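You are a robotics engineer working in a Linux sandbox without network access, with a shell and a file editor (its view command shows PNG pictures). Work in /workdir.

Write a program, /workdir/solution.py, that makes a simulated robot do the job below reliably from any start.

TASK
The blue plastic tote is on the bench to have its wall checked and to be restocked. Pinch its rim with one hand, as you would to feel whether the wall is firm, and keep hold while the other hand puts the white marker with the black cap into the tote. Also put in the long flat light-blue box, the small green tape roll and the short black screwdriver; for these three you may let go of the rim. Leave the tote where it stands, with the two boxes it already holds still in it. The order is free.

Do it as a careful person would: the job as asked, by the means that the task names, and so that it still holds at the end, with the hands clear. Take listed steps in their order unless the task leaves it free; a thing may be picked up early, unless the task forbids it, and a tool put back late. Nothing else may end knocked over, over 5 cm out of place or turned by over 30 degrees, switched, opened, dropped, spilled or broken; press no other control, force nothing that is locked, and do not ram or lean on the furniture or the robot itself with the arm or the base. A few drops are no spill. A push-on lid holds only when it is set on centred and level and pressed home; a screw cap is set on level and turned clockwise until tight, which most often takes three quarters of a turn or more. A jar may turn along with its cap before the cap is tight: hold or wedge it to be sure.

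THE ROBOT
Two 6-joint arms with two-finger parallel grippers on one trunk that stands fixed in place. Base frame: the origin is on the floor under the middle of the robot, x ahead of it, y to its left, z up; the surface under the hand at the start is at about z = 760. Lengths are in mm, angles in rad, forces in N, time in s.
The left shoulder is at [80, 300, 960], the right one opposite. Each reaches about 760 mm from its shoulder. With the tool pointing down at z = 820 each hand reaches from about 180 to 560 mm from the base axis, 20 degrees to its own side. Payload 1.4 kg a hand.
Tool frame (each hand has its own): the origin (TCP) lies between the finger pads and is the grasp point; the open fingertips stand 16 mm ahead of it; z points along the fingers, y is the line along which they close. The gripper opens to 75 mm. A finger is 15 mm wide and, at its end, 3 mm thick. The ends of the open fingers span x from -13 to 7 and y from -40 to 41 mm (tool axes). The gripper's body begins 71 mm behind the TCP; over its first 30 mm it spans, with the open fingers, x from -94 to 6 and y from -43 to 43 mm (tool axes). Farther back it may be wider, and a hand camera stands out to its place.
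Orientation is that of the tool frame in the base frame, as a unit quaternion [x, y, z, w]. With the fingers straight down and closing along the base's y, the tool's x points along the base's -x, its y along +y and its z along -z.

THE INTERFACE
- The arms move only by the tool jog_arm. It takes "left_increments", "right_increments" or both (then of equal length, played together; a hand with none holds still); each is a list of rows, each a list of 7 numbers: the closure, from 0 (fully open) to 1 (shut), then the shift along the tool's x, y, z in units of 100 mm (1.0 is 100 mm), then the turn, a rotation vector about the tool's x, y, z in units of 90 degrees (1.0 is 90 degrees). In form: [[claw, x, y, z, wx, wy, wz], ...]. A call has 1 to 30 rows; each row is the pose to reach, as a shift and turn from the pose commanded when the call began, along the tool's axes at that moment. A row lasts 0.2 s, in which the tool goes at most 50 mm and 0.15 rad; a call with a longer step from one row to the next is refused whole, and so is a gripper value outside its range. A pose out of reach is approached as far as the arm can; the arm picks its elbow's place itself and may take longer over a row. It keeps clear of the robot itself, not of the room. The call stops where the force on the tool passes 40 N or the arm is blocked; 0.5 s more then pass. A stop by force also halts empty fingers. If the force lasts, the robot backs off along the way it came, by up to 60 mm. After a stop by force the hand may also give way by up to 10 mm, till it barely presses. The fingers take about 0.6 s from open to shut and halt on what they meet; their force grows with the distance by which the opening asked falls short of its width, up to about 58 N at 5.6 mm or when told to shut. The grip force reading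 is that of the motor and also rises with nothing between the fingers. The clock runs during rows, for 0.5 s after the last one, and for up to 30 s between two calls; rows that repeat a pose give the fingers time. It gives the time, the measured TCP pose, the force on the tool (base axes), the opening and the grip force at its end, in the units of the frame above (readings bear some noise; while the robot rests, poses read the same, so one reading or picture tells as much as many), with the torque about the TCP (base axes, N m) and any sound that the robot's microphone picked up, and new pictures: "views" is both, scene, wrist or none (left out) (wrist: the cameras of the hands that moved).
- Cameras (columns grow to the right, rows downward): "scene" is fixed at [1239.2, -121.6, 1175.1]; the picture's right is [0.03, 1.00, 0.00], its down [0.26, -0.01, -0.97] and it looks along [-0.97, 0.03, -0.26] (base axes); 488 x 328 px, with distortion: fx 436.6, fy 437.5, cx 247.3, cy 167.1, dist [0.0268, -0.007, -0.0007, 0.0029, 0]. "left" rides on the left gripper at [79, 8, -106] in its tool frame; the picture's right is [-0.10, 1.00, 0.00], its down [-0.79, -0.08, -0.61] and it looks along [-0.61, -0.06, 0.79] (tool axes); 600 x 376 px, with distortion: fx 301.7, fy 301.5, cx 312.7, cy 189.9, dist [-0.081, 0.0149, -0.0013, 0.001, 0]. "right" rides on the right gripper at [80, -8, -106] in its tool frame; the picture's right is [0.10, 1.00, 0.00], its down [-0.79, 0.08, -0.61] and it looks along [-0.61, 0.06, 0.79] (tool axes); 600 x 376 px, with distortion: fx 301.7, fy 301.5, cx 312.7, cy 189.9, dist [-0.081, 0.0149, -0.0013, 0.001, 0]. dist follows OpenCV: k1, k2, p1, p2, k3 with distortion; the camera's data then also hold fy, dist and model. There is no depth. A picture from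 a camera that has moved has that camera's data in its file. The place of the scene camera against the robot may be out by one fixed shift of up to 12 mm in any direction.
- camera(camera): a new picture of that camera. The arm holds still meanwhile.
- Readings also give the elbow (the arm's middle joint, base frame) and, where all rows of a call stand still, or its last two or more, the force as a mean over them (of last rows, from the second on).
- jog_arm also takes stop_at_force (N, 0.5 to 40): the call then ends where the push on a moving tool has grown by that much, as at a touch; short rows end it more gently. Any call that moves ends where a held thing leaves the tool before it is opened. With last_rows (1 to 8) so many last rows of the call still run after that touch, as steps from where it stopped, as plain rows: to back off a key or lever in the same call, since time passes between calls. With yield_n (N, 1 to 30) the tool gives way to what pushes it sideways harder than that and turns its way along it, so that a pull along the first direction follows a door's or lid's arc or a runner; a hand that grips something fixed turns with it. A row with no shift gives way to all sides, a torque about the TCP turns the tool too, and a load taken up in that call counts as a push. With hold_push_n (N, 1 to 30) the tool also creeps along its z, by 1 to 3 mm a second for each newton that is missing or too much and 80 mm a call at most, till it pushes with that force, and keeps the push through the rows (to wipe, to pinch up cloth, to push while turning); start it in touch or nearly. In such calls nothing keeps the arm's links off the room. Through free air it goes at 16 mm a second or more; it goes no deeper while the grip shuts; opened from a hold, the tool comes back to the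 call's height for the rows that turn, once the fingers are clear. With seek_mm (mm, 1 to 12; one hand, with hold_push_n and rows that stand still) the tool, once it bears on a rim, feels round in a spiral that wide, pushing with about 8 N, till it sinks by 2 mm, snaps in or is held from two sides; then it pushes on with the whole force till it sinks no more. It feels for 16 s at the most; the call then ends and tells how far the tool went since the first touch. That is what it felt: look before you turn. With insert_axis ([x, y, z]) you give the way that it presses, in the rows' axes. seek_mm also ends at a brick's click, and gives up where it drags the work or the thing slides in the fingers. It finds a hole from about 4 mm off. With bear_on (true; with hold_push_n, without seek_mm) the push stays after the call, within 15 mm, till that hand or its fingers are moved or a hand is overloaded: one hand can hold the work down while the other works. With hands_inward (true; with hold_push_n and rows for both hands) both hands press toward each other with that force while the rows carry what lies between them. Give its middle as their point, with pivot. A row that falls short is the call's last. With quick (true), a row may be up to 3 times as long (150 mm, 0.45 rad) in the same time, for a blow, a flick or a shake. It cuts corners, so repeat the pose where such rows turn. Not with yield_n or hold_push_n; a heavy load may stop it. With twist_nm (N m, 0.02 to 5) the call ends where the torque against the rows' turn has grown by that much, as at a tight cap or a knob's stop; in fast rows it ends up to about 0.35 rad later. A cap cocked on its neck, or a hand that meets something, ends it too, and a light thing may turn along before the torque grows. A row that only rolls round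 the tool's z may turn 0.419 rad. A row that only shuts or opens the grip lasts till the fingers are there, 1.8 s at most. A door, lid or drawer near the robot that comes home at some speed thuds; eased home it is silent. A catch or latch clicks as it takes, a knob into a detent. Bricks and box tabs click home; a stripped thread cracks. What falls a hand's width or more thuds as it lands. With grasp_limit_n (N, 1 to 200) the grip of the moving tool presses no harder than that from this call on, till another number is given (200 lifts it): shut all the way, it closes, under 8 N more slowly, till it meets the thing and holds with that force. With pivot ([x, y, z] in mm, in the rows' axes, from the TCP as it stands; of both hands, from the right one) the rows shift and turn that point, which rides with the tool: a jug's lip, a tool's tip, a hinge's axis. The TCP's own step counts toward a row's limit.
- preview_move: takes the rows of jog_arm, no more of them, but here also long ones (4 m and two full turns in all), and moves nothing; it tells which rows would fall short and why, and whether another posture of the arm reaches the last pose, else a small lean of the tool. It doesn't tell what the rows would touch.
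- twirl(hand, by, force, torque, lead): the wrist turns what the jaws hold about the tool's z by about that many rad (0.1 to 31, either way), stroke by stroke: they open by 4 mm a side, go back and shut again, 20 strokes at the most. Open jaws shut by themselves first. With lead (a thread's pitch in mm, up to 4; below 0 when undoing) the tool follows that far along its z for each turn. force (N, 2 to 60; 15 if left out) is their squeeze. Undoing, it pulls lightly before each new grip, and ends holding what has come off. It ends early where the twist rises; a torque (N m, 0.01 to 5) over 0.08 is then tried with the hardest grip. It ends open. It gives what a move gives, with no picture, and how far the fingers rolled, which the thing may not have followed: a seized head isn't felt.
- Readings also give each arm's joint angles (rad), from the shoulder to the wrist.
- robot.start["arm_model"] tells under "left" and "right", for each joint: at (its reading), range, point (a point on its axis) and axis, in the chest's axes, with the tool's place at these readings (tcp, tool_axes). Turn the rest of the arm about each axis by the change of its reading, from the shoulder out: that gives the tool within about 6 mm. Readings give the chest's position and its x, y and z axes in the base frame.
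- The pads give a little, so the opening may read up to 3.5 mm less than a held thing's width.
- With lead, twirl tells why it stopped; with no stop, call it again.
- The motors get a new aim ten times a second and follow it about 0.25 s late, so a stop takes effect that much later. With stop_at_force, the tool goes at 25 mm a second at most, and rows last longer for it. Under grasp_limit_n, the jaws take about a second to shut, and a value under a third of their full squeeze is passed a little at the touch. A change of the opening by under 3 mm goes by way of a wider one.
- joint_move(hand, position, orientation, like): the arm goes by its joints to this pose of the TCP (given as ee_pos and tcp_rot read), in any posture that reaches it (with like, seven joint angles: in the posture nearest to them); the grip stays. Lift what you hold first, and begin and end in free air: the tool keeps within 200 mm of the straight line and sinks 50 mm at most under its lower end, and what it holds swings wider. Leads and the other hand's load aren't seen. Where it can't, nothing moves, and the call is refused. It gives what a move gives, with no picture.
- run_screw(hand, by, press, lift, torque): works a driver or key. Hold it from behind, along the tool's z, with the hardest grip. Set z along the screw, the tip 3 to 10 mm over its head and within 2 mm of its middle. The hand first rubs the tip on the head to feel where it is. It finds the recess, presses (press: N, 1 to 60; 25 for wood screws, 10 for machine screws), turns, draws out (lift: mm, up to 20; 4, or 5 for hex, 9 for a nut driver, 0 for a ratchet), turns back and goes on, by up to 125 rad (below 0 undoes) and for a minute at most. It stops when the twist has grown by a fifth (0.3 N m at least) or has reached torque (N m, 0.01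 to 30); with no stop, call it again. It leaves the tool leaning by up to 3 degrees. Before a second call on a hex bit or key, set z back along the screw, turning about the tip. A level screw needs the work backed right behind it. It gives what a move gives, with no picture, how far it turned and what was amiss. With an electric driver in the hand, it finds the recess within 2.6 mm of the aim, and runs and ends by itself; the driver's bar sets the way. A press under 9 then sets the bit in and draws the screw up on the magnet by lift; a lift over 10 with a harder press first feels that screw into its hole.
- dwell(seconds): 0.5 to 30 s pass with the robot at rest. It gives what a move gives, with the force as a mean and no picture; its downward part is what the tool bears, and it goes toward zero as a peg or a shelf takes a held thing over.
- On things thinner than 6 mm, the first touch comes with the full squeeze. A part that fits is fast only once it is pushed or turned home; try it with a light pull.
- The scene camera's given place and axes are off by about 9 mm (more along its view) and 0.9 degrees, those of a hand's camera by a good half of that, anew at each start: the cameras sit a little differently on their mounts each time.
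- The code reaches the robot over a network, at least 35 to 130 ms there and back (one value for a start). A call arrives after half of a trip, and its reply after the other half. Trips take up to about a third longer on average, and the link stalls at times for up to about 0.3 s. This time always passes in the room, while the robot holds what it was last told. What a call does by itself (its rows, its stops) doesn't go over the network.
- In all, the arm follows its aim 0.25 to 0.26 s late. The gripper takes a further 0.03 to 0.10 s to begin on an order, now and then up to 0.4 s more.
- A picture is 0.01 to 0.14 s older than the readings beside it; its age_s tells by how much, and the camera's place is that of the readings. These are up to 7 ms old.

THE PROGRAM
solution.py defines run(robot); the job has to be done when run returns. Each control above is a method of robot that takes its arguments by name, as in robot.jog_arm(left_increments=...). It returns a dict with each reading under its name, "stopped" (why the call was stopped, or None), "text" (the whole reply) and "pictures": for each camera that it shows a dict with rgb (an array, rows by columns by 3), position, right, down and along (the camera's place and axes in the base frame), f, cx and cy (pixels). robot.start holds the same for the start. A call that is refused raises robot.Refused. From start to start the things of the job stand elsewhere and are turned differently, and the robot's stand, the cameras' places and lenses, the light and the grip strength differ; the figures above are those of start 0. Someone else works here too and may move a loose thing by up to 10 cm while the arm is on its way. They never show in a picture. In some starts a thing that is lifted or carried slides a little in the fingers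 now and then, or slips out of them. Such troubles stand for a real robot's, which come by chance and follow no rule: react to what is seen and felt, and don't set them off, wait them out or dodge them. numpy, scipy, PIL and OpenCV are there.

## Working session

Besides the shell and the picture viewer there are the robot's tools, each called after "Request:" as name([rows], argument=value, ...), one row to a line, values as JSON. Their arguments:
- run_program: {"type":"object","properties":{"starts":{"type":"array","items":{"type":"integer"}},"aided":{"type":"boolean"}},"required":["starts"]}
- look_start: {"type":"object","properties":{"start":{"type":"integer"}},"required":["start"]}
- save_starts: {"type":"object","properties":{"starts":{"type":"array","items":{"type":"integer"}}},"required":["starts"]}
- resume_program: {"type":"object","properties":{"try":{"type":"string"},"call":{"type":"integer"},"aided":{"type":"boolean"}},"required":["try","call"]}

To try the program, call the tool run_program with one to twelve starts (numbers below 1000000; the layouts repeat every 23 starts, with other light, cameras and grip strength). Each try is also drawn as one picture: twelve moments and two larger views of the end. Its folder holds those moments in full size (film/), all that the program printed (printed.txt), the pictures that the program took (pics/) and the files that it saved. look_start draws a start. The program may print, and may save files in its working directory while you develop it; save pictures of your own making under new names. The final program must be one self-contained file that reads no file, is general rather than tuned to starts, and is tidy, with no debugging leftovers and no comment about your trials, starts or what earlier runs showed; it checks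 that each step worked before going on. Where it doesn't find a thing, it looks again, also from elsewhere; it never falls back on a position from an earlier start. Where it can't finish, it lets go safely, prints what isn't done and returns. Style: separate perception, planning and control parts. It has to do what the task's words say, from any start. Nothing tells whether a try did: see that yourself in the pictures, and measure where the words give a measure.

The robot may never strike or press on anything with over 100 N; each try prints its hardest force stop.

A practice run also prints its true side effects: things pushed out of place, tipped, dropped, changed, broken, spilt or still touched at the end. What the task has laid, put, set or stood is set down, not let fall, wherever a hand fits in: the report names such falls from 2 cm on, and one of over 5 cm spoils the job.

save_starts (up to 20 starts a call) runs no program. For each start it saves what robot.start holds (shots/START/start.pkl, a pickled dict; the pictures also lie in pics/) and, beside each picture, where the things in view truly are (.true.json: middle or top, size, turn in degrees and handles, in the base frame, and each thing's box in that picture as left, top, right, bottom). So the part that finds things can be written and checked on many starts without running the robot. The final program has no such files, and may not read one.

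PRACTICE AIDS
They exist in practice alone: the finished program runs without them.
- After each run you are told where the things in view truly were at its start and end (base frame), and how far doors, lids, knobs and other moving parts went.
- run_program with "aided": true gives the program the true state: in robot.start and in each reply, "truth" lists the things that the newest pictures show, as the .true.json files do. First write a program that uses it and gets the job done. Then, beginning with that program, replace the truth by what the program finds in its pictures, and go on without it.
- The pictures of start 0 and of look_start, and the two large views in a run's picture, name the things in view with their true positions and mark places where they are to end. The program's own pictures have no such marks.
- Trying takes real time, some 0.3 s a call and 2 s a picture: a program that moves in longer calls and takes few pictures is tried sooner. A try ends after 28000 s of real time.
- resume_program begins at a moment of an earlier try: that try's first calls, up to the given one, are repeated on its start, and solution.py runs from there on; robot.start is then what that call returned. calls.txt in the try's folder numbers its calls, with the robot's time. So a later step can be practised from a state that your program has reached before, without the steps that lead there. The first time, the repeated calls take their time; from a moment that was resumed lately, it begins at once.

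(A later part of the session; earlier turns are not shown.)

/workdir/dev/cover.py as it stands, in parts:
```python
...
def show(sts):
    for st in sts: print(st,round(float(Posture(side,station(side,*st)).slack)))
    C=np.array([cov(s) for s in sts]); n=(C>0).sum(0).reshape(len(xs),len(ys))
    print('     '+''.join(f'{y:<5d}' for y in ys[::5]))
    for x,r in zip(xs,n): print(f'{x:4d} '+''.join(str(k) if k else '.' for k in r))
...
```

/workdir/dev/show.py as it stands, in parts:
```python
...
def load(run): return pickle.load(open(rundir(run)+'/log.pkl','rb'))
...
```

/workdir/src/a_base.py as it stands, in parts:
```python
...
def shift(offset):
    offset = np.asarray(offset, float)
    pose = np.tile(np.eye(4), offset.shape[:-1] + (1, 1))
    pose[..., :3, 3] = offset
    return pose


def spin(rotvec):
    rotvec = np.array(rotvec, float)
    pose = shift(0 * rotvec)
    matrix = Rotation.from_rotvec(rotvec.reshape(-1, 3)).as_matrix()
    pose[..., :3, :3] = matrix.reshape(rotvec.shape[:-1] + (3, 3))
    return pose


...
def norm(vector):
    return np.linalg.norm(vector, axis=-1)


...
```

```bash
cd /workdir; cat src/d_world.py
```

```text
class World:
    """Kalman filter over where the things lie and how far each hand is from where it reads.

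    A hand's error is a fixed offset of each joint plus some play that changes as it moves.
    """

    JOINT_OFFSETS = np.full(6, 1.5 * DEG)
    PLAY = np.array([3, 3, 3, 0.012, 0.012, 0.012])
    UNKNOWN = np.array([100, 100, 1.0])

    def __init__(self):
        self.slots = {side: np.arange(12) + 12 * i for i, side in enumerate(SIDES)}
        self.slots.update({thing: np.arange(3) + 24 + 3 * i
                           for i, thing in enumerate((TOTE,) + GOODS)})
        spread = np.r_[np.tile(np.r_[self.JOINT_OFFSETS, self.PLAY], 2), np.tile(self.UNKNOWN, 5)]
        self.state, self.covariance = np.zeros(len(spread)), np.diag(spread ** 2)
        self.levels = {}
        self.last_read = {}

    def knows(self, thing):
        return thing in self.levels

    def in_tote(self, thing):
        return self.levels.get(thing) == STOCK_Z

    def forget(self, thing):
        self.levels.pop(thing, None)

    def put(self, thing, pose, level):
        """Start the estimate of a thing anew."""
        slot = self.slots[thing]
        self.levels[thing] = level
        self.state[slot] = pose[0, 3], pose[1, 3], yaw_of(pose)
        self.covariance[slot, :] = self.covariance[:, slot] = 0
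        self.covariance[slot, slot] = self.UNKNOWN ** 2

    def pose(self, thing, state=None):
        x, y, yaw = (self.state if state is None else state)[..., self.slots[thing]].T
        return lying(x, y, self.levels[thing], yaw)

    def true_tool(self, side, read, state=None):
        error = (self.state if state is None else state)[..., self.slots[side]]
        return Posture(side, read).nudged(error[..., :6]) @ twist(error[..., 6:])

    def read_tool(self, side, true):
        """What the hand will read when it truly has this pose."""
        first = true @ inverse(self.true_tool(side, true)) @ true
        return first @ inverse(self.true_tool(side, first)) @ true

    def follow(self, side, read):
        """Note where a hand is now; the farther it has come, the less is known of its play."""
        distance, angle = apart(self.last_read.get(side, read), read)
        self.last_read[side] = read
        kept, slot = np.exp(-(distance + 200 * angle + 2) / 300), self.slots[side][6:]
        self.state[slot] *= kept
        self.covariance[slot, :] *= kept
        self.covariance[:, slot] *= kept
        self.covariance[slot, slot] += (1 - kept ** 2) * self.PLAY ** 2

    def update(self, thing, shot, mount, fit):
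        """Take in a sighting. One that doesn't agree with the estimate means the thing has moved."""
        state, covariance, surprise = self._weigh(thing, shot, mount, fit)
        if surprise > 30:
            self.put(thing, self.true_tool(shot.side, shot.read) @ mount @ fit.pose, self.levels[thing])
            state, covariance, surprise = self._weigh(thing, shot, mount, fit)
        if surprise <= 30:
            self.state, self.covariance = state, covariance

    def _weigh(self, thing, shot, mount, fit):
        sight = place_of(inverse(fit.pose))
        noise = fit.spread + np.diag(np.r_[0.7, 0.7, 1.0, np.full(3, 2.5 / thing.length)] ** 2)
        noise[:3, :3] += np.outer(sight, sight) / thing.length ** 2
        steps = np.vstack([np.zeros(len(self.state)), 1e-5 * np.eye(len(self.state))])
        state = self.state
        for _ in range(3):
            camera = self.true_tool(shot.side, shot.read, state + steps) @ mount
            expected = untwist(inverse(camera @ fit.pose) @ self.pose(thing, state + steps))
            slopes = (expected[1:] - expected[0]).T / 1e-5
            news = fit.offset - expected[0] + slopes @ (state - self.state)
            weight = np.linalg.inv(slopes @ self.covariance @ slopes.T + noise)
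            gain = self.covariance @ slopes.T @ weight
            state = self.state + gain @ news
        kept = np.eye(len(state)) - gain @ slopes
        return state, kept @ self.covariance @ kept.T + gain @ noise @ gain.T, news @ weight @ news


class Shot(NamedTuple):
    """A wrist picture, with what is needed to make sense of it."""
    side: str
    picture: dict
    read: np.ndarray
    gap: float
    other_arm: np.ndarray       # spheres


class Guess(NamedTuple):
    quality: float      # 1 at best
    pose: np.ndarray
    level: float


class Eyes:
    """Finds the things in wrist pictures and keeps the world up to date."""

    BENCH_AREA = (280, 700, -680, 680)
    NUDGES = np.vstack([np.zeros(3), circle(14, [0], 6), circle(28, [0], 10)])

    def __init__(self, world):
        self.world = world
        self.mounts = dict(CAMERA_MOUNTS)
        self.bench_colours = {}

    def calibrate(self, shots):
        """Learn the bench's colour, and from the fingers how the camera sits on its hand."""
        side, gap = shots[0].side, shots[0].gap
        tool = inverse(CAMERA_MOUNTS[side])
        bench = grid(np.arange(390, 580, 8), SIDES[side] * np.arange(180, 560, 8), [TABLE_Z])
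        colours = []
        for shot in shots:
            view = View(shot.picture, 1)
            view.hide_gripper(tool, gap)
            pixels = view.project(apply(tool @ inverse(shot.read), bench))[None]
            colours.append(sample(view.image, pixels)[view.sees(pixels)])
        self.bench_colours[side] = np.median(np.vstack(colours), 0)
        brightest = np.max([shot.picture["rgb"] for shot in shots], 0)
        view = View({**shots[0].picture, "rgb": brightest}, self.bench_colours[side])
        view.usable[270:] = 0
        fingers = []
        for sign in (-1, 1):
            tip = len(fingers)
            fingers += [Part(finger_piece(0, gap, sign), darkness, (tip + 1,)),
                        Part(finger_piece(1, gap, sign), darkness, (tip, tip + 2)),
                        Part(finger_piece(2, gap, sign))]
        for reach in (30, 8):
            tool = fit_outline(view, fingers, tool, [4, 4, 4, 0.006, 0.006, 0.006], reach).pose
        self.mounts[side] = inverse(tool)

    def best_guess(self, shots, thing, levels):
        """The place, at one of these heights, that looks most like the thing in any of the pictures."""
        best = Guess(0.0, np.eye(4), TABLE_Z)
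        for shot, level in product(shots, levels):
            view, camera = self._view(shot, thing, level), self._camera(shot)
            for other in filter(self.world.knows, set(GOODS) - {thing}):
                view.usable[view.cover(other, inverse(camera) @ self.world.pose(other), 0)] = 0
            for pose in search(view, camera, thing, level, self._area(level)):
                fit = self._match(view, camera, thing, pose, self.NUDGES[:7 if thing is TOTE else 1])
                quality = fit.merit * np.sqrt(likeness(view, thing, fit.pose))
                if quality > best.quality:
                    best = Guess(quality, camera @ fit.pose, level)
        return best

    def adopt(self, thing, guess, shots):
        """Take a guess for the thing's place, and refine it in the pictures."""
        self.world.put(thing, guess.pose, guess.level)
        for shot in shots:
            self.track(shot, thing, bystanders=())

    def track(self, shot, aim, bystanders=(TOTE,) + GOODS, held=None, in_hand=None):
        """Bring the known things up to date, trying harder for the aim; tells whether that is seen."""
        self.world.follow(shot.side, shot.read)
        seen = []
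        for thing in (TOTE,) + GOODS:
            if not (self.world.knows(thing) and (thing is aim or thing in bystanders)):
                continue
            view = self._view(shot, thing, self.world.levels[thing])
            if held:
                view.usable[view.cover(held, inverse(self.mounts[shot.side]) @ in_hand, 8)] = 0
            fit = self._match(view, self._camera(shot), thing, self.world.pose(thing),
                              self.NUDGES if thing is aim else self.NUDGES[:1])
            if self._convincing(thing, fit, thing is aim):
                self.world.update(thing, shot, self.mounts[shot.side], fit)
                seen.append(thing)
        return aim in seen

    def in_hand(self, shot, thing, guess):
        """The pose of a held thing in the tool's frame; the guess, if it can't be made out."""
        mount = self.mounts[shot.side]
        fit = fit_outline(self._view(shot), thing.parts, inverse(mount) @ guess,
                          [6, 0.5, 3, 0.01, 0.12, 0.02], 16)
        return mount @ fit.pose if fit.support > 0.5 else guess

    def _camera(self, shot):
        return self.world.true_tool(shot.side, shot.read) @ self.mounts[shot.side]

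    def _view(self, shot, thing=TOTE, level=TABLE_Z):
        """The picture, masked down to where a thing at this height could show."""
        view = View(shot.picture, self.bench_colours[shot.side])
        to_camera = inverse(self._camera(shot))
        view.hide_gripper(inverse(self.mounts[shot.side]), shot.gap)
        view.hide_spheres(moved(to_camera, shot.other_arm))
        if thing is not TOTE and self.world.knows(TOTE):
            tote = view.cover(TOTE, to_camera @ self.world.pose(TOTE), 2)
            view.usable[tote if level == TABLE_Z else ~tote] = 0
        return view

    def _area(self, level):
        if level == TABLE_Z:
            return self.BENCH_AREA
        x, y, _ = place_of(self.world.pose(TOTE))
        return x - 150, x + 150, y - 150, y + 150

    @staticmethod
    def _match(view, camera, thing, pose, nudges):
        """Fit a thing's outline from this pose and, while one of its sides is amiss, from beside it."""
        guess, best = inverse(camera) @ pose, None
        reach = np.clip(10 * view.focus / norm(place_of(guess)), 8, 20)
        for nudge in nudges:
            fit = fit_outline(view, thing.parts, guess @ shift(nudge),
                              [12, 12, 8, 0.04, 0.04, 0.12], reach)
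            if best is None or fit.merit > 1.1 * best.merit:
                best = fit
            if best.weakest > 0.7 or best.in_view == 0:
                break
        return best

    @staticmethod
    def _convincing(thing, fit, aimed_at):
        if not aimed_at:
            return fit.support > 0.7 and fit.weakest > 0.6 and fit.in_view > (0.3 if thing is TOTE else 0.8)
        return fit.support > 0.55 and fit.weakest > 0.3 and fit.in_view > (0.12 if thing is TOTE else 0.4)
```

```bash
cd /workdir; cat src/e_plan.py
```

```text
# ======================================================================================
# Planning
# ======================================================================================

BLOCKED = 100.0             # the cost of what can't be done
TIP_CLEARANCE = 2.0         # between the fingertips and the surface under a thing
RELEASE_WIDENING = 12.0
PINCH_OPENING = 38.0
CARRY_Z = TABLE_Z + RIM_HEIGHT + 40     # of the TCP, with a load
TRAVEL_Z = TABLE_Z + RIM_HEIGHT + 70    # of the TCP, empty


def upright(position, heading, lean):
    """A tool pose with the camera behind it, leaning so that the fingers point ahead."""
    return shift(position) @ turn(Z, heading) @ turn(Y, -lean) @ DOWN


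def viewpoint(grip):
    """A pose from which the hand's camera has the place of a grip well in view."""
    back = (TRAVEL_Z + 15 - grip[2, 3]) / grip[2, 2]
    return grip @ shift(min(back, -90) * Z + 15 * X)


def overlook(side, tote):
    """A pose from which the hand's camera sees into the tote."""
    way = (place_of(tote) - [60, 300 * SIDES[side], 0]) * [1, 1, 0]
    return upright(place_of(tote) - 75 * unit(way) + 230 * Z, 0.7 * np.arctan2(way[1], way[0]), 13 * DEG)


def route(side, start, goal, step):
    """Poses within reach that lead from start to goal, as straight as may be."""
    sweep = Posture(side, goal).heading - Posture(side, start).heading
    rest = untwist(turn(Z, -sweep) @ goal @ inverse(start))[3:]
    way = place_of(goal) - place_of(start)
    count = int(max(norm(way), 260 * (abs(sweep) + norm(rest))) / step) + 1
    share = np.arange(1, count + 1) / count
    poses = (shift(place_of(start) + np.outer(share, way)) @ turn(Z, share * sweep)
             @ spin(np.outer(share, rest)) @ shift(-place_of(start)) @ start)
    return within_reach(side, poses)


def in_short_steps(poses):
    """The same way, with no step longer than a row may be."""
    way = []
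    for start, end in zip(poses, poses[1:]):
        step = untwist(inverse(start) @ end)
        count = int(max(norm(step[:3]) / 45, norm(step[3:]) / 0.13)) + 1
        way.extend(start @ twist(np.outer(np.arange(count) / count, step)))
    return np.array(way + [poses[-1]])


def within_reach(side, poses):
    """The poses, each shifted toward or away from the shoulder as little as brings it in reach."""
    amounts = sorted(np.arange(-160, 82, 2.0), key=abs)
    choices = shift(np.multiply.outer(amounts, Posture(side, poses).outward)) @ poses
    first = np.argmax(Posture(side, choices).reach_slack > 3, 0)
    return choices[first, np.arange(len(poses))]


def clear_of_walls(tote, spheres):
    """The least distance of each set of spheres from the tote's walls."""
    local = apply(inverse(tote), spheres[..., :3])
    flat = np.abs(local[..., :2])
    outside = np.concatenate([flat - RIM_OUTER, local[..., 2:] - RIM_HEIGHT], -1)
    outer = norm(np.maximum(outside, 0)) + np.minimum(outside.max(-1), 0)
    inner = (RIM_INNER - flat).min(-1)
    distance = np.where(inner > 0, np.hypot(inner, np.maximum(outside[..., 2], 0)), outer)
    return (distance - spheres[..., 3]).min(-1)


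def clear_of(obstacle, spheres):
    """The least distance of each set of spheres from the obstacle's spheres."""
    flat, least = spheres.reshape(-1, 4), np.inf
    for sphere in obstacle:
        least = np.minimum(least, cdist(flat[:, :3], sphere[None, :3])[:, 0] - sphere[3])
    return (least - flat[:, 3]).reshape(spheres.shape[:-1]).min(-1)


def squeeze_cost(room, ample, least):
    return np.where(room < least, BLOCKED, 3 * ramp(room, ample, least) ** 2)


def rolled(thing, angle):
    """A turn about the line along which a thing is gripped."""
    return shift(thing.grip_height * Z) @ turn(X, angle) @ shift(-thing.grip_height * Z)


def tips_height(tool, gap):
    return apply(tool, fingertips(gap))[..., 2].min(-1)


class Transfer(NamedTuple):
    thing: Thing
    side: str
    grip: np.ndarray        # the tool's pose in the thing's frame, as it lies
    in_hand: np.ndarray     # the thing's pose in the tool's frame, once it is held
    spot: np.ndarray        # the thing's pose in the tote's frame, as it is let go
    cost: float


def release_pose(tote, transfer, in_hand):
    """The tool's pose that has the thing, as it truly sits in the hand, just over its spot."""
    thing, spot = transfer.thing, tote @ transfer.spot
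    tool = spot @ inverse(transfer.in_hand)
    tool = shift(place_of(spot) - place_of(tool @ in_hand)) @ tool
    lowest = min(apply(tool @ in_hand, thing.points)[:, 2].min(),
                 tips_height(tool, thing.width + RELEASE_WIDENING) - 1)
    return raised(tool, STOCK_Z + 1.5 - lowest)


class Planner:
    """Chooses grips, spots in the tote and the place of the pinch, by what they cost."""

    def __init__(self, world):
        self.world = world
        self.snags = np.zeros((0, 4))       # spheres where the fingers have failed to get

    def avoid(self, tool, gap):
        self.snags = np.vstack([self.snags, moved(tool, finger_spheres(gap)[:4])])

    def sides_for(self, thing):
        """Both sides, the nearer to the thing first."""
        leftward = self.world.pose(thing)[1, 3] - self.world.pose(TOTE)[1, 3]
        return sorted(SIDES, key=lambda side: -SIDES[side] * leftward)

    def transfers(self, things, side, other_arm):
        """The best transfer of the first thing that leaves room for the rest; None if there is none."""
        first = self._options(things[0], side, other_arm, things)
        options = [first] + [self._options(thing, self.sides_for(thing)[0], None, things)
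                             for thing in things[1:]]
        options = [option for option in options if option is first or len(option.cost)]
        if not len(first.cost):
            return None
        axes = np.ix_(*[np.arange(len(option.cost)) for option in options])
        total = sum(option.cost.astype(np.float32)[axis] for option, axis in zip(options, axes))
        for later in range(len(options)):
            for earlier in range(later):
                crowding = self._crowding(options[earlier], options[later])
                total = total + crowding[axes[earlier], axes[later]]
        best = np.unravel_index(total.argmin(), total.shape)[0]
        return Transfer(first.thing, side, *(column[best] for column in first[2:]))

    def pinch(self, side, thing):
        """The tool's pose, in the tote's frame, for a pinch that lets the other hand bring the thing."""
        across, along = (RIM_OUTER + RIM_INNER) / 2
        places = [(sign * across, y, 90 * DEG) for sign in (-1, 1) for y in range(-90, 91, 30)]
        places += [(x, sign * along, 0) for sign in (-1, 1) for x in range(-50, 51, 25)]
        places = np.array(places)
        flip, pitch, roll = grid([0, 180], range(-20, 31, 10), [-6, 0, 6]).T * DEG
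        grips = (lying(places[:, :1], places[:, 1:2], RIM_HEIGHT - 2, places[:, 2:] + flip)
                 @ turn(X, roll) @ turn(Y, -pitch) @ DOWN @ shift([3, 0, -4]))
        tools = self.world.pose(TOTE) @ grips
        spheres = Posture(side, tools).spheres(PINCH_OPENING)
        own_side = ((spheres[..., 1] * SIDES[side]) - spheres[..., 3]).min(-1)
        cost = (self._reach_cost(side, raised(tools, 35)) + (pitch / (30 * DEG)) ** 2
                + (roll / (6 * DEG)) ** 2 + self._snag_cost(spheres)
                + squeeze_cost(clear_of_walls(self.world.pose(TOTE), spheres), 7, 4))
        order = cost - own_side / 40
        best, least = None, BLOCKED
        for i in np.argsort(order.min(1))[:6]:
            k = order[i].argmin()
            transfer = self._options(thing, OTHER[side], spheres[i, k], [thing])
            total = cost[i, k] + transfer.cost.min(initial=BLOCKED)
            if total < least:
                best, least = grips[i, k], total
        return best

    def _reach_cost(self, side, tools):
        posture = Posture(side, self.world.read_tool(side, tools))
        return squeeze_cost(posture.slack, 28, 5) + 0.3 * (posture.swivel / (90 * DEG)) ** 2

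    def _snag_cost(self, spheres):
        return 5 * ramp(clear_of(self.snags, spheres), 14, 0) if len(self.snags) else 0

    def _obstacle_cost(self, spheres, ignored, other_arm):
        room = clear_of_walls(self.world.pose(TOTE), spheres)
        for thing in GOODS:
            if self.world.knows(thing) and thing not in ignored:
                room = np.minimum(room, clear_of(moved(self.world.pose(thing), thing.spheres), spheres))
        cost = squeeze_cost(room, 16, 3) + self._snag_cost(spheres)
        return cost if other_arm is None else cost + squeeze_cost(clear_of(other_arm, spheres), 55, 15)

    def _grips(self, thing, side, other_arm):
        """For each way of holding a thing, the best way to take it up: grip, in-hand pose, cost."""
        flips, spins = ([0], np.arange(0, 360, 15)) if thing.round else ([0, 180], [0])
        along, flip, pitch = grid(thing.grip_places, flips, range(-15, 41, 5)).T[..., None]
        spin_angle, roll = grid(spins, [0] if thing.round else [0, -4, 4, -8, 8, -12, 12]).T
        hold = (lying(along, 0, thing.grip_height, flip * DEG) @ turn(Y, -pitch * DEG) @ DOWN
                @ shift(3 * X))
        attitude = turn(Z, spin_angle * DEG) @ rolled(thing, roll * DEG)
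        grip = attitude @ hold
        depth = (TIP_CLEARANCE - tips_height(grip, thing.opening)) / grip[..., 2, 2]
        hold = hold @ shift(depth[..., None] * Z)
        grip = attitude @ hold
        tools = self.world.pose(thing) @ grip
        spheres = Posture(side, tools).spheres(thing.opening)
        beyond = np.where(spheres[..., 2] - spheres[..., 3] < TABLE_Z + 110,
                          spheres[..., 0] + spheres[..., 3], 0).max(-1) - tools[..., 0, 3]
        cost = (self._reach_cost(side, raised(tools, thing.height + 5))
                + 2 * ramp(Posture(side, at_height(tools, CARRY_Z)).reach_slack, 5, -40)
                + self._obstacle_cost(spheres, [thing], other_arm) + 0.5 * ramp(beyond, 70, 120)
                + (pitch / 30) ** 2 + (roll / 7) ** 2 + np.abs(along - thing.grip_places[0]) / 25)
        rows, best = np.arange(len(cost)), cost.argmin(1)
        possible = cost[rows, best] < BLOCKED
        rows, best = rows[possible], best[possible]
        return grip[rows, best], inverse(hold[rows, best]), cost[rows, best]

    @staticmethod
    def _spots(thing):
        """Poses in the tote's frame in which a thing rests wholly on the two boxes."""
        x, y, yaw = grid(range(-60, 61, 12), range(-66, 67, 22), thing.spot_yaws).T
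        spots = lying(x, y, STOCK_HEIGHT, yaw)
        borne = (np.abs(moved(spots, thing.spheres)[..., :2]) <= [72, 93]).all((1, 2))
        may_roll_off = (thing is MARKER) & (x != 0)
        return spots[borne], 2.0 * may_roll_off[borne]

    def _options(self, thing, side, other_arm, to_be_moved):
        """The possible transfers of a thing, as a Transfer of arrays: the best for each spot."""
        grips, in_hands, grip_costs = self._grips(thing, side, other_arm)
        spots, spot_costs = self._spots(thing)
        tote = self.world.pose(TOTE)
        spot_costs = spot_costs + self._obstacle_cost(moved(tote @ spots, thing.spheres), to_be_moved, None)
        rolls = np.arange(-thing.max_roll, thing.max_roll + DEG, 8 * DEG)
        s, g, r = grid(np.flatnonzero(spot_costs < BLOCKED), range(len(grips)),
                       range(len(rolls))).reshape(-1, 3).T.astype(int)
        poses = spots[s] @ rolled(thing, rolls)[r]
        tools = tote @ poses @ inverse(in_hands)[g]
        cost = spot_costs[s] + grip_costs[g] + 1.5 * (rolls[r] / thing.max_roll) ** 2
        keep = np.flatnonzero(Posture(side, tools).slack > -10)
        if len(keep):
            cost[keep] += self._reach_cost(side, at_height(tools[keep], CARRY_Z))
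            keep = keep[_best_of_each(s[keep], cost[keep], 12 if other_arm is None else 60)]
        if len(keep):
            gap = thing.width + RELEASE_WIDENING
            above = at_height(tools[keep], CARRY_Z + 20)
            spheres = Posture(side, tools[keep]).spheres(gap)
            spheres = np.concatenate([spheres, Posture(side, above).spheres(gap)], 1)
            cost[keep] += self._obstacle_cost(spheres, to_be_moved, other_arm)
            keep = keep[_best_of_each(s[keep], cost[keep], 1)]
            keep = keep[_best_of_each(dot(place_of(spots[s[keep]]), [1, 1000, 0]), cost[keep],
                                      len(thing.spot_yaws) // 2)]
        return Transfer(thing, side, grips[g[keep]], in_hands[g[keep]], poses[keep], cost[keep])

    @staticmethod
    def _crowding(earlier, later):
        """The cost of each later option beside each earlier one: the thing and its fingers need room."""
        fingers = finger_spheres(later.thing.width + RELEASE_WIDENING)[:24]
        spheres = np.concatenate([moved(later.spot, later.thing.spheres),
                                  moved(later.spot @ inverse(later.in_hand), fingers)], 1)
        room = [clear_of(moved(spot, earlier.thing.spheres), spheres) for spot in earlier.spot]
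        return squeeze_cost(np.array(room), 16, 4).astype(np.float32)


def _best_of_each(groups, cost, count):
    """Indices of the cheapest possible entries, at most `count` of each group."""
    order = np.lexsort((cost, groups))
    rank = np.arange(len(order)) - np.searchsorted(groups[order], groups[order])
    return order[(rank < count) & (cost[order] < BLOCKED)]
```

```bash
cd /workdir; cat src/f_act.py
```

```text
# ======================================================================================
# Control
# ======================================================================================

class Setback(Exception):
    """A step didn't work out; it can be tried again."""


class Hands:
    """Moves the arms. The poses that go in and out are true ones, as far as the world knows."""

    STEP = 30.0         # mm a row
    ROWS = 20           # in a call
    TOUCH_FORCE = 18
    FRICTION = 6        # the most that the joints' friction shows as upward force

    def __init__(self, robot, world):
        self.robot, self.world = robot, world
        self.readings = dict(robot.start)
        self.closure = {side: 0.0 for side in SIDES}

    def read(self, side):
        rotvec = Rotation.from_quat(self.readings[f"{side}_tcp_rot"]).as_rotvec()
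        return shift(self.readings[f"{side}_ee_pos"]) @ spin(rotvec)

    def tool(self, side):
        return self.world.true_tool(side, self.read(side))

    def gap(self, side):
        return self.readings[f"{side}_finger_gap"]

    def upward_force(self, side):
        return self.readings[f"{side}_contact_force"][2]

    def grips(self, side, width):
        """Whether the fingers press on something of about this width."""
        return width - 8 < self.gap(side) < width + 5 and self.readings[f"{side}_finger_force"] > 5

    def spheres(self, side):
        return Posture(side, self.tool(side)).spheres(self.gap(side))

    def miss(self, side, goal):
        """From the goal to the tool, in the base frame."""
        return place_of(self.tool(side)) - place_of(goal)

    def move(self, side, *goals, gap=None, step=STEP, **options):
        """Go through the poses in turn; tells whether the tool got to the last."""
        if gap is not None:
            self.closure[side] = 1 - gap / FULL_GAP
        poses = [self.read(side)]
        for goal in within_reach(side, self.world.read_tool(side, np.array(goals))):
            poses.extend(route(side, poses[-1], goal, step))
        poses = in_short_steps(poses)
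        for first in range(0, len(poses) - 1, self.ROWS):
            rows = untwist(inverse(poses[first]) @ poses[first + 1:first + 1 + self.ROWS])
            if self._jog(side, rows, **options)["stopped"]:
                return False
        return apart(self.read(side), poses[-1])[0] < 35

    def rise(self, side, height):
        """Go straight up until the tool is truly this high."""
        for _ in range(3):
            if self.tool(side)[2, 3] < height - 7:
                self.move(side, at_height(self.tool(side), height + 7))

    def descend(self, side, goal, heights):
        """Come down to these heights over the goal.

        The soft joints trail by some mm. Each stage makes up for the lag of the one before,
        and as the tool never turns back, the lag stays much the same.
        """
        for height in heights:
            stage = raised(goal, np.clip(self.miss(side, goal)[2], 0, height))
            self.move(side, stage, **({"stop_at_force": self.TOUCH_FORCE} if height < 10 else {}))

    def land(self, side, goal, heights):
        """Descend, and push on while the joints merely stick; tells whether nothing was in the way."""
        self.descend(side, goal, heights)
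        for _ in range(3):
            if self.miss(side, goal)[2] < heights[-1] + 3 or self.upward_force(side) > self.FRICTION:
                break
            self.descend(side, goal, heights[-1:])
        return self.miss(side, goal)[2] < heights[-1] + 7

    def settle(self, side, goal):
        """Close the last few mm to the goal, for as long as that gets the tool nearer."""
        before = np.inf
        while 1.5 < norm(self.miss(side, goal)) < before - 1:
            before = norm(self.miss(side, goal))
            self.land(side, goal, [0])

    def open_to(self, side, gap):
        self.closure[side] = 1 - min(gap, FULL_GAP) / FULL_GAP
        self._jog(side, np.zeros((2, 6)))

    def close(self, side, force):
        self.closure[side] = 1.0
        self._jog(side, np.zeros((4, 6)), grasp_limit_n=force)

    def shot(self, side):
        picture = self._jog(side, np.zeros((1, 6)), views="wrist")["pictures"][side]
        return Shot(side, picture, self.read(side), self.gap(side), self.spheres(OTHER[side]))

    def _jog(self, side, twists, views="none", **options):
        rows = np.c_[np.full(len(twists), self.closure[side]), twists / np.repeat([100, 90 * DEG], 3)]
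        reply = self.robot.jog_arm(**{f"{side}_increments": rows.tolist()}, views=views, **options)
        self.readings.update(reply)
        self.world.follow(side, self.read(side))
        return reply


class Job:
    ATTEMPTS = 8
    GRIP_FORCE = 25
    PINCH_FORCE = 15
    SURE, PLAUSIBLE = 0.5, 0.3      # qualities of a guess
    # Places to look from: x, y (toward the hand's own side), z, heading (likewise), lean.
    SURVEY = [(360, 380, 1000, 0, 30), (240, 400, 1010, 18, 16), (280, 200, 1020, -35, 22),
              (240, 290, 1000, 0, 15)]
    SWEEP = [(260, 400, 980, 15, 5), (430, 440, 970, 10, 25), (440, 240, 970, -10, 25),
             (260, 180, 980, -20, 5)]
    REST = (280, 340, 1000, 0, 12)

    def __init__(self, robot):
        self.world = World()
        self.eyes = Eyes(self.world)
        self.planner = Planner(self.world)
        self.hands = Hands(robot, self.world)
        self.last_side = None       # the side that last reached for something
        self.pinching = None        # the side that holds the rim
        self.load = None            # the transfer under way, and the tool's pose where it began
        self.lifted = set()
        self.fallen = set()         # left the fingers and haven't been set down since
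        self.unseen = set()         # set down in the tote, but not made out there

    # ---- the whole job

    def do(self):
        self.survey()
        for thing in GOODS:
            self.persist(thing)
            self.let_go_of_rim()

    def persist(self, thing):
        for _ in range(self.ATTEMPTS):
            if not (self.find(TOTE) and self.find(thing)):
                return
            if self.world.in_tote(thing) and thing not in self.fallen:
                return
            try:
                self.stow(thing)
            except Setback as setback:
                print(f"{thing.name}: {setback}")
                self.put_back()

    def stow(self, thing):
        if thing is MARKER and not self.pinching:
            self.pinch_rim()
        transfer = self.plan(thing)
        self.pick_up(transfer)
        self.set_down(transfer)

    def plan(self, thing):
        later = [other for other in GOODS[GOODS.index(thing) + 1:] if self.world.knows(other)]
        for side in self.planner.sides_for(thing):
            if side != self.pinching:
                self.rest(OTHER[side])
                transfer = self.planner.transfers([thing] + later, side, self.hands.spheres(OTHER[side]))
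                if transfer:
                    return transfer
        self.let_go_of_rim()
        self.start_over(thing)
        raise Setback("there is no way to take it up and bring it into the tote")

    def start_over(self, thing):
        """With no plan for a thing: leave it if it is in the tote, or else look for it anew."""
        if self.world.in_tote(thing):
            self.fallen.discard(thing)
        else:
            self.world.forget(thing)

    def withdraw(self):
        """Leave both hands empty and clear."""
        self.put_back()
        self.let_go_of_rim()
        for side in SIDES:
            self.rest(side)

    def report(self):
        for thing in GOODS:
            if not self.world.in_tote(thing):
                print(f"Not done: the {thing.name} isn't in the tote, as far as can be seen.")
            elif thing in self.unseen:
                print(f"The {thing.name} was set down in the tote, but can't be made out there.")
            else:
                print(f"The {thing.name} is in the tote.")

    # ---- looking

    def station(self, side, x, y, z, heading, lean):
        return upright([x, y * SIDES[side], z], heading * SIDES[side] * DEG, lean * DEG)

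    def travel(self, side, goal):
        """Take the empty hand there, above all that is on the bench; tells whether it arrived."""
        self.hands.rise(side, TRAVEL_Z)
        return self.hands.move(side, goal, gap=FULL_GAP)

    def rest(self, side):
        goal = self.station(side, *self.REST)
        if side != self.pinching and norm(self.hands.miss(side, goal)) > 40:
            self.travel(side, goal)

    def look(self, side, thing):
        return self.eyes.track(self.hands.shot(side), thing)

    def look_round(self, side, stations, into_tote=False):
        poses = [self.station(side, *station) for station in stations]
        if into_tote:
            poses.append(overlook(side, self.world.pose(TOTE)))
        shots = []
        for pose in poses:
            self.travel(side, pose)
            shots.append(self.hands.shot(side))
        self.rest(side)
        return shots

    def survey(self):
        shots = []
        for side in SIDES:
            own = self.look_round(side, self.SURVEY)
            self.eyes.calibrate(own)
            shots += reversed(own)
        for thing in (TOTE, TAPE, BOX, MARKER, SCREWDRIVER):
            guess = self.eyes.best_guess(shots, thing, [TABLE_Z])
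            if guess.quality > self.SURE:
                self.eyes.adopt(thing, guess, shots)

    def find(self, thing):
        """Look round with each hand until the thing's place is known; tells whether it is."""
        if self.world.knows(thing):
            return True
        into_tote = thing in self.lifted
        sides = sorted(SIDES, key=lambda side: (side == self.pinching, side != self.last_side))
        guesses, shots = [], []
        for side, stations in product(sides, (self.SURVEY, self.SWEEP)):
            if side == self.pinching:
                self.let_go_of_rim()
            self.rest(OTHER[side])
            new = self.look_round(side, stations, into_tote)
            shots += new
            guesses.append(self.eyes.best_guess(new, thing, [TABLE_Z, STOCK_Z][:1 + into_tote]))
            if guesses[-1].quality > self.SURE:
                break
        best = max(guesses, key=lambda guess: guess.quality)
        if best.quality > self.PLAUSIBLE:
            self.eyes.adopt(thing, best, shots)
        return self.world.knows(thing)

    def confirm(self, side, thing, expected):
        """Look again; the thing must still be about where the plan took it to be."""
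        if not self.look(side, thing):
            self.world.forget(thing)
            raise Setback(f"the {thing.name} isn't where it was")
        distance, angle = apart(expected, self.world.pose(thing))
        if distance > 20 or (angle > 10 * DEG and not thing.round):
            raise Setback(f"the {thing.name} lies {distance:.0f} mm and {angle / DEG:.0f} degrees "
                          "from where it was thought to be")

    # ---- reaching

    def reach_for(self, side, thing, grip, width, opening, depth):
        """Bring the open fingers down round a thing, or its rim, looking at it on the way."""
        hands, expected, self.last_side = self.hands, self.world.pose(thing), side

        def aim():
            self.confirm(side, thing, expected)
            return self.world.pose(thing) @ grip

        def require(success, what):
            if not success:
                self.planner.avoid(goal, opening)
                raise Setback(f"the fingers didn't get {what} the {thing.name}")

        goal = expected @ grip
        require(self.travel(side, viewpoint(goal)), "near")
        goal = aim()
        require(hands.move(side, at_height(goal, CARRY_Z + 10), raised(goal, depth + 25), gap=opening),
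                "over")
        goal = aim()
        hands.descend(side, goal, [depth + 12, depth + 3])
        for _ in range(2):
            if norm(hands.miss(side, goal)[:2]) > 2:
                hands.descend(side, goal, [depth + 1])
        hands.land(side, goal, [5])
        goal = aim()
        hands.settle(side, goal)
        if 5 < hands.miss(side, goal)[2] < depth - 4 and opening > width + 15:
            # A finger may stand on something beside the thing; nearer to it, there may be room.
            hands.open_to(side, width + 5)
            hands.settle(side, goal)
        require(norm(hands.miss(side, goal)) < 7, "down round")

    # ---- the rim

    def pinch_rim(self):
        for side in reversed(self.planner.sides_for(MARKER)):
            grip = self.planner.pinch(side, MARKER)
            if grip is not None:
                break
        else:
            self.start_over(MARKER)
            raise Setback("no place on the rim leaves room for the other hand")
        self.rest(OTHER[side])
        self.reach_for(side, TOTE, grip, RIM_WIDTH, PINCH_OPENING, 18)
        self.hands.close(side, self.PINCH_FORCE)
        self.pinching = side
        self.check_pinch()

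    def check_pinch(self):
        if self.pinching and not self.hands.grips(self.pinching, RIM_WIDTH):
            self.put_back()
            self.planner.avoid(self.hands.tool(self.pinching), PINCH_OPENING)
            self.let_go_of_rim()
            raise Setback("the rim isn't between the fingers")

    def let_go_of_rim(self):
        side, self.pinching = self.pinching, None
        if side:
            self.hands.open_to(side, PINCH_OPENING)
            self.rest(side)

    # ---- the things

    def pick_up(self, transfer):
        thing, side = transfer.thing, transfer.side
        self.reach_for(side, thing, transfer.grip, thing.width, thing.opening, thing.height)
        self.hands.close(side, self.GRIP_FORCE)
        self.world.forget(thing)
        if not self.hands.grips(side, thing.width):
            self.hands.open_to(side, thing.opening)
            self.planner.avoid(self.hands.tool(side), thing.opening)
            raise Setback("the fingers didn't close on it")
        self.load = transfer, self.hands.tool(side)
        self.lifted.add(thing)
        self.hands.rise(side, CARRY_Z)
        self.check_load()

    def check_load(self):
        transfer, _ = self.load
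        if not self.hands.grips(transfer.side, transfer.thing.width):
            self.load = None
            self.fallen.add(transfer.thing)
            self.hands.open_to(transfer.side, transfer.thing.width + RELEASE_WIDENING)
            raise Setback("it has slipped out of the fingers")

    def set_down(self, transfer):
        hands, thing, side = self.hands, transfer.thing, transfer.side

        def require(success, what):
            self.check_load()
            self.check_pinch()
            if not success:
                self.planner.avoid(goal, thing.width)
                raise Setback(what)

        goal = release_pose(self.world.pose(TOTE), transfer, transfer.in_hand)
        require(hands.move(side, at_height(goal, CARRY_Z)), "the hand didn't get over the tote")
        shot = hands.shot(side)
        in_hand = self.eyes.in_hand(shot, thing, transfer.in_hand)
        require(self.eyes.track(shot, TOTE, held=thing, in_hand=in_hand), "the tote isn't seen under it")
        goal = release_pose(self.world.pose(TOTE), transfer, in_hand)
        hands.descend(side, goal, [34, 26])
        self.check_load()
        require(hands.land(side, goal, [8, 0]), "something is in the way in the tote")
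        laid = hands.tool(side) @ in_hand
        self.release()
        self.check_stowed(side, thing, laid, viewpoint(goal))

    def check_stowed(self, side, thing, laid, view):
        """The thing must show in the tote, or at least nowhere else."""
        self.world.put(thing, laid, STOCK_Z)
        self.travel(side, view)
        if not self.look(side, thing):
            self.world.forget(thing)
            if not self.find(thing):
                self.world.put(thing, laid, STOCK_Z)
                self.unseen.add(thing)

    def put_back(self):
        """Set what a hand still holds down where it was taken up."""
        if self.load:
            transfer, origin = self.load
            self.hands.rise(transfer.side, CARRY_Z)
            self.hands.move(transfer.side, at_height(origin, CARRY_Z))
            self.hands.land(transfer.side, raised(origin, 2), [26, 8, 0])
            self.release()

    def release(self):
        (transfer, _), self.load = self.load, None
        self.fallen.discard(transfer.thing)
        self.hands.open_to(transfer.side, transfer.thing.width + RELEASE_WIDENING)
        self.hands.move(transfer.side, raised(self.hands.tool(transfer.side), 35), step=12)


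def run(robot):
    job = Job(robot)
    try:
        job.do()
    except robot.Refused as refusal:
        print(f"Stopped early, as a move was refused: {refusal}")
    job.withdraw()
    job.report()
```

```bash
cd /workdir; cat src/z_dev.py; cat dev/ed.py; ls dev; ls
```

```text
# ---------------- DEV HARNESS (not in the final program) ----------------
import pickle, traceback
np.set_printoptions(suppress=True, precision=1, linewidth=200)
_NAMES={TOTE:'blue tote',MARKER:'marker pen',BOX:'nozzle strip box',TAPE:'insulating tape',SCREWDRIVER:'stubby screwdriver'}
_LOG={'calls':[],'disc':[],'obs':[],'inhand':[]}; _TRUTH={}; _LINES=[]
def _say(*a): _LINES.append(' '.join(str(x) for x in a))
class _Rec:
    def __init__(s,robot):
        s.robot=robot; s.start=robot.start; s.Refused=robot.Refused; s.note(robot.start); s.n=0
    def note(s,r):
        for t in r.get('truth') or []: _TRUTH[t['name']]=t
    def jog_arm(s,**k):
        r=s.robot.jog_arm(**k); s.note(r); s.n+=1
        _LOG['calls'].append((k,r))
        h='left' if 'left_increments' in k else 'right'; rows=np.array(k[h+'_increments'])
        if k['views']=='none': _say(f"  #{s.n} t{r['time_s']:.1f} {h[0]} n{len(rows)} d{rows[-1,1:4]*100} {'F' if 'stop_at_force' in k else ''} -> {r[h+'_ee_pos']} gap {r[h+'_finger_gap']} ff {r[h+'_finger_force']} F {r[h+'_contact_force']}", r['stopped'] or '', *[l for l in r['text'].split('\n') if not l.startswith(('time_s','left_','right_','chest','stopped')) and 'joints allow' not in l])
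        return r
def _tp(thing):
    t=_TRUTH.get(_NAMES[thing])
    return None if t is None else (lying(t['centre'][0],t['centre'][1],t['foot_top_z'][0],t['yaw']*DEG))
_match=Eyes._match; _FITS=[]
def _match2(view,camera,thing,pose,nudges):
    f=_match(view,camera,thing,pose,nudges); _FITS.append((thing,f,view,camera)); return f
Eyes._match=staticmethod(_match2)
def _err(s,thing,W=None):
    W=s.world.pose(thing) if W is None else W; e=f"at {W[:3,3].round()} {yaw_of(W)/DEG:.0f}"
    if _tp(thing) is not None: e+=f" err {(W[:2,3]-_tp(thing)[:2,3]).round()} {((yaw_of(W)-yaw_of(_tp(thing)))/DEG+90)%180-90:.0f}"
    return e
def _fs(f): return f"s{f.support:.2f} w{f.weakest:.2f} v{f.in_view:.2f}"
_disc=Eyes.best_guess
def _disc2(s,shots,thing,levels):
    _FITS.clear(); r=_disc(s,shots,thing,levels)
    c=sorted([(f.merit*np.sqrt(likeness(v,t,f.pose)),f,cam@f.pose,likeness(v,t,f.pose)) for t,f,v,cam in _FITS],key=lambda x:-x[0])
    other=[x for x in c if norm(x[2][:2,3]-c[0][2][:2,3])>60]
    _say('   DISCOVER',thing.name,*[f"| q{q:.2f} {_fs(f)} l{l:.2f} {_err(s,thing,W)}" for q,f,W,l in c[:1]+other[:1]])
    _LOG['disc'].append(dict(shots=[tuple(x) for x in shots],thing=thing.name,levels=levels,before=_snap(s),mounts=dict(s.mounts),bench=dict(s.bench_colours),truth=dict(_TRUTH)))
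    return r
Eyes.best_guess=_disc2
def _snap(s): return (s.world.state.copy(),s.world.covariance.copy(),{k.name:v for k,v in s.world.levels.items()})
_obs=Eyes.track
def _obs2(s,shot,aim,bystanders=(TOTE,)+GOODS,held=None,in_hand=None):
    before=_snap(s)
    t0=s.world.true_tool(shot.side,shot.read); _FITS.clear()
    r=_obs(s,shot,aim,bystanders,held,in_hand)
    seen=[t for t,f,_,_ in _FITS if Eyes._convincing(t,f,t is aim)]
    for t,f,v,_ in _FITS:
        if t is aim and f.in_view>0.05: _say('     ','SEE' if r else 'no ' if bystanders else 'n/a',t.name[:8],_err(s,t),_fs(f),f"l{likeness(v,t,f.pose):.2f} obs{len(_LOG['obs'])}")
    t1=s.world.true_tool(shot.side,shot.read); d=untwist(inverse(shot.read)@t1); c=untwist(inverse(t0)@t1)
    if bystanders: _say(f"    obs{len(_LOG['obs'])} {shot.side} hand err {d[:3].round()} {d[3:]/DEG} change {c[:3].round()} {c[3:]/DEG}",*[t.name[:4] for t in seen if t is not aim])
    tr=next((r_.get('truth') for _,r_ in _LOG['calls'][::-1] if r_.get('pictures',{}).get(shot.side) is shot.picture),None)
    _LOG['obs'].append(dict(shot=tuple(shot),wanted=[aim.name],bystanders=bool(bystanders),held=held and held.name,in_hand=in_hand,before=before,tool=t1,mount=s.mounts[shot.side],bench=s.bench_colours[shot.side],
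        poses={t.name:s.world.pose(t) for t in s.world.levels},seen=[t.name for t in seen],truth=tr,fits={t.name:tuple(f) for t,f,_,_ in _FITS}))
    return r
Eyes.track=_obs2
_ih=Eyes.in_hand
def _ih2(s,shot,thing,guess):
    r=_ih(s,shot,thing,guess); d=untwist(inverse(guess)@r) if r is not None else None
    _say('    in hand',thing.name,*(('none',) if d is None else (d[:3],d[3:]/DEG)))
    _LOG['inhand'].append(dict(shot=tuple(shot),thing=thing.name,guess=guess,result=r,mount=s.mounts[shot.side],bench=s.bench_colours[shot.side]))
    return r
Eyes.in_hand=_ih2
def _wrap(name):
    f=getattr(Job,name)
    def g(s,*a,**k):
        extra=''
        if a and isinstance(a[0],Transfer):
            t=a[0]; tool=s.world.pose(TOTE)@t.spot@inverse(t.in_hand)
            extra=f"{t.thing.name} {t.side} cost {t.cost:.1f} spot {t.spot[:2,3]} {yaw_of(t.spot)/DEG:.0f} tilt {np.arccos(min(1,-tool[2,2]))/DEG:.0f} slack {Posture(t.side,tool).slack:.0f} goal {place_of(tool)}"
        _say('==',name,extra)
        try: return f(s,*a,**k)
        except Setback as e: _say('!!',e); raise
    setattr(Job,name,g)
for _n in ('survey','pinch_rim','plan','pick_up','set_down','release','put_back','withdraw'): _wrap(_n)
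_run=run
def run(robot):
    try: _run(_Rec(robot))
    except Exception: print(traceback.format_exc())
    finally:
        open('trace.txt','w').write('\n'.join(_LINES)+'\n'); pickle.dump(_LOG,open('log.pkl','wb'))
B,C,D,E,F,Zd,A=['/workdir/src/'+n for n in ('b_things.py','c_see.py','d_world.py','e_plan.py','f_act.py','z_dev.py','a_base.py')]
def sub(f,a,b):
    s=open(f).read(); assert s.count(a)==1,(f,a,s.count(a)); open(f,'w').write(s.replace(a,b))
def between(f,a,b,new):
    s=open(f).read(); i=s.index(a); j=s.index(b,i); open(f,'w').write(s[:i]+new+s[j:])
body.py
cal1.pkl
cal1.py
camerr.py
cand.pkl
cand.py
cand2.py
carry.py
common.py
cover.py
cover2.py
dig.sh
disc.py
discall.py
ed.py
fric.py
lag.py
lag2.py
lib0.py
lm.png
lm.py
m_left_0.png
m_right_0.png
m_scene_0.png
m_scene_12.png
mont.py
mount.py
moved.py
nos.py
obst.py
ov.py
prof.py
replay.py
sdfit.py
shape.py
show.py
t1.py
t2.py
t3.py
tab.py
tplan.py
tri.py
z.png
z.py
zg.py
build.sh
dev
pics
runs
shots
solution.py
src
src_v1
start0
```

```bash
cd /workdir; ls runs | tail -20; cat dev/carry.py; cat dev/show.py; cat dev/dig.sh; cat dev/common.py | head -40
```

```text
007_start0
008_start0
008_start11
008_start18
008_start20
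009_start100
009_start101
009_start102
009_start104
009_start106
009_start107
010_start103
010_start105
010_start108
010_start109
010_start110
010_start111
010_start112
010_start113
010_start114
exec(open('/workdir/dev/show.py').read())
import os
G={NAMES[t]:t for t in GOODS}; rows=[]
for d in sorted(sum([glob.glob(f'/workdir/runs/{int(r):03d}_*') for r in sys.argv[1:]],[])):
    log=pickle.load(open(d+'/log.pkl','rb')); out=os.path.basename(d); cur=None
    for n,(k,r) in enumerate(log['calls'],1):
        h='left' if 'left_increments' in k else 'right'; T={t['name']:t for t in r.get('truth') or []}
        read=shift(r[h+'_ee_pos'])@spin(Rotation.from_quat(r[h+'_tcp_rot']).as_rotvec())
        if k.get('grasp_limit_n')==25:
            nm=min([x for x in T if x in G],key=lambda x:norm(np.array(T[x]['centre'])-read[:3,3]),default=None)
            if nm: cur=(nm,h,T[nm]['centre'][2]-read[2,3]); out+=f' | {nm[:4]}'
        elif cur and h==cur[1]:
            if k[h+'_increments'][0][0]<1: cur=None
            elif cur[0] in T and k['views']=='none' and 'stop_at_force' not in k and (len(k[h+'_increments'])>1):
                out+=f" {T[cur[0]]['foot_top_z'][0]-848:.0f}({T[cur[0]]['centre'][2]-read[2,3]-cur[2]:.0f})"
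    print(out)
exec(open('/workdir/dev/common.py').read())
BYNAME={t.name:t for t in (TOTE,)+GOODS}
def picture(view,k): return cv2.resize((np.clip(view.image[:,:,::-1]/1.5,0,1)**0.8*255).astype(np.uint8),None,fx=k,fy=k,interpolation=cv2.INTER_CUBIC)
def overlay(im,view,parts,pose,k):
    S,uv,n,w,*_=view.trace(pose,parts,3)
    for a,b,ww in zip(view.project(apply(pose,S)),uv,w):
        cv2.circle(im,tuple(np.round((a+0.5)*k-0.5).astype(int).tolist()),1,(0,0,255),-1)
        if ww>0.2: cv2.circle(im,tuple(np.round((b+0.5)*k-0.5).astype(int).tolist()),1,(0,255,0),-1)
def mkview(o):
    shot=Shot(*o['shot']); v=View(shot.picture,o['bench']); v.hide_gripper(inverse(o['mount']),shot.gap); return shot,v
def montage(ims,cols,path='/workdir/dev/z.png'):
    while len(ims)%cols: ims.append(np.zeros_like(ims[0]))
    cv2.imwrite(path,np.vstack([np.hstack(ims[i:i+cols]) for i in range(0,len(ims),cols)]))
def rundir(run):
    a=str(run).split('.'); return glob.glob(f'/workdir/runs/{int(a[0]):03d}_'+('*' if len(a)<2 else 'start'+a[1]))[0]
def load(run): return pickle.load(open(rundir(run)+'/log.pkl','rb'))
if __name__=='__main__' and sys.argv[0].endswith('show.py'):
    ims=[]; n=len(sys.argv)-1; k=1.3 if n<=4 else 1 if n<=9 else 0.75; cache={}
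    for a in sys.argv[1:]:
        run,i=a.split(':'); log=cache.get(run) or cache.setdefault(run,load(run))
        if i[0]=='h':
            o=log['inhand'][int(i[1:])]; shot,v=mkview(o); im=picture(v,k)
            overlay(im,v,BYNAME[o['thing']].parts,inverse(o['mount'])@(o['guess'] if o['result'] is None else o['result']),k)
        else:
            o=log['obs'][int(i)]; shot,v=mkview(o); im=picture(v,k); cam=o['tool']@o['mount']
            for nme,P in o['poses'].items():
                if nme in o['seen'] or nme in o['wanted']: overlay(im,v,BYNAME[nme].parts,o['fits'][nme][0] if 'fits' in o and nme in o['fits'] else inverse(cam)@P,k)
        m=cv2.resize(v.usable,None,fx=k,fy=k,interpolation=cv2.INTER_NEAREST).astype(np.uint8)
        cv2.drawContours(im,cv2.findContours(m,cv2.RETR_LIST,cv2.CHAIN_APPROX_SIMPLE)[0],-1,(0,160,160),1)
        cv2.putText(im,a,(5,20),0,0.6,(0,255,255),2); ims.append(im)
    montage(ims,2 if n<=4 else 3 if n<=9 else 4)
#!/bin/bash
# digest of runs: dig.sh 008 [pattern]
for d in /workdir/runs/$1_*; do echo "## $(basename $d)"; grep -E "${2:-DISCOVER|  no  |!!|reach|stopped}" $d/trace.txt | sed 's/  */ /g' | cut -c1-${W:-190} | uniq; done
import pickle,json,time,glob,sys,numpy as np
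for f in sorted(glob.glob('/workdir/src/[a-y]_*.py')): exec(compile(open(f).read(),f,'exec'))
np.set_printoptions(suppress=True,precision=1,linewidth=220)
NAMES={TOTE:'blue tote',MARKER:'marker pen',BOX:'nozzle strip box',TAPE:'insulating tape',SCREWDRIVER:'stubby screwdriver'}
def layout(s):
    T={}
    for k in (s%23,s%23+23):
        for c in ('scene','left','right'):
            try: T.update({t['name']:t for t in json.load(open(f'/workdir/shots/{k}/pics/000_{c}.true.json'))['things']})
            except FileNotFoundError: pass
    return {th:lying(*T[n]['centre'][:2],760,T[n]['yaw']*DEG) for th,n in NAMES.items()}
def describe(side,tool):
    P=Posture(side,tool); a=tool[:3,2]
    return f"{side[0]} ({tool[0,3]:.0f},{tool[1,3]:.0f}) swiv {P.swivel/DEG:4.0f} tilt {np.arccos(-a[2])/DEG:2.0f} slack {P.slack:3.0f}"
```

```bash
cd /workdir; cat > dev/torq.py <<'EOF'
exec(open('/workdir/dev/show.py').read())
import os
np.set_printoptions(precision=2)
thr=float(sys.argv[1])
for d in sorted(sum([glob.glob(f'/workdir/runs/{int(r):03d}_*') for r in sys.argv[2:]],[])):
    log=pickle.load(open(d+'/log.pkl','rb'))
    for n,(k,r) in enumerate(log['calls'],1):
        h='left' if 'left_increments' in k else 'right'
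        t=np.array(r[h+'_wrist_torque'])
        if norm(t)>thr:
            read=shift(r[h+'_ee_pos'])@spin(Rotation.from_quat(r[h+'_tcp_rot']).as_rotvec())
            print(os.path.basename(d),n,h[0],read[:3,3].round(),'T',t,'F',np.array(r[h+'_contact_force']),'q',np.array(r[h+'_joint angles']),r[h+'_finger_gap'],r['stopped'] or '')
EOF
python dev/torq.py 0.6 9 10
```

```text
010_start111 171 r [594. -86. 950.] T [ 0.49 -1.17  0.02] F [-14.3  -5.6  -5.7] q [ 0.43  1.02  0.    0.47  1.24  1.47 -1.41] 46.8 
010_start111 172 r [ 588. -114.  924.] T [ 0.76 -1.89 -0.02] F [ 7.   3.7 -6. ] q [ 0.39  0.99  0.    0.6   1.23  1.47 -1.45] 75.0 
010_start111 173 r [ 575. -120.  923.] T [ 0.61 -1.49 -0.04] F [ 8.1  4.1 -3.7] q [ 0.38  0.99  0.    0.6   1.29  1.47 -1.45] 75.0 
010_start111 174 r [ 575. -120.  924.] T [ 0.61 -1.51 -0.02] F [ 7.8  3.3 -4.5] q [ 0.38  0.99  0.    0.6   1.29  1.47 -1.45] 75.0 
```

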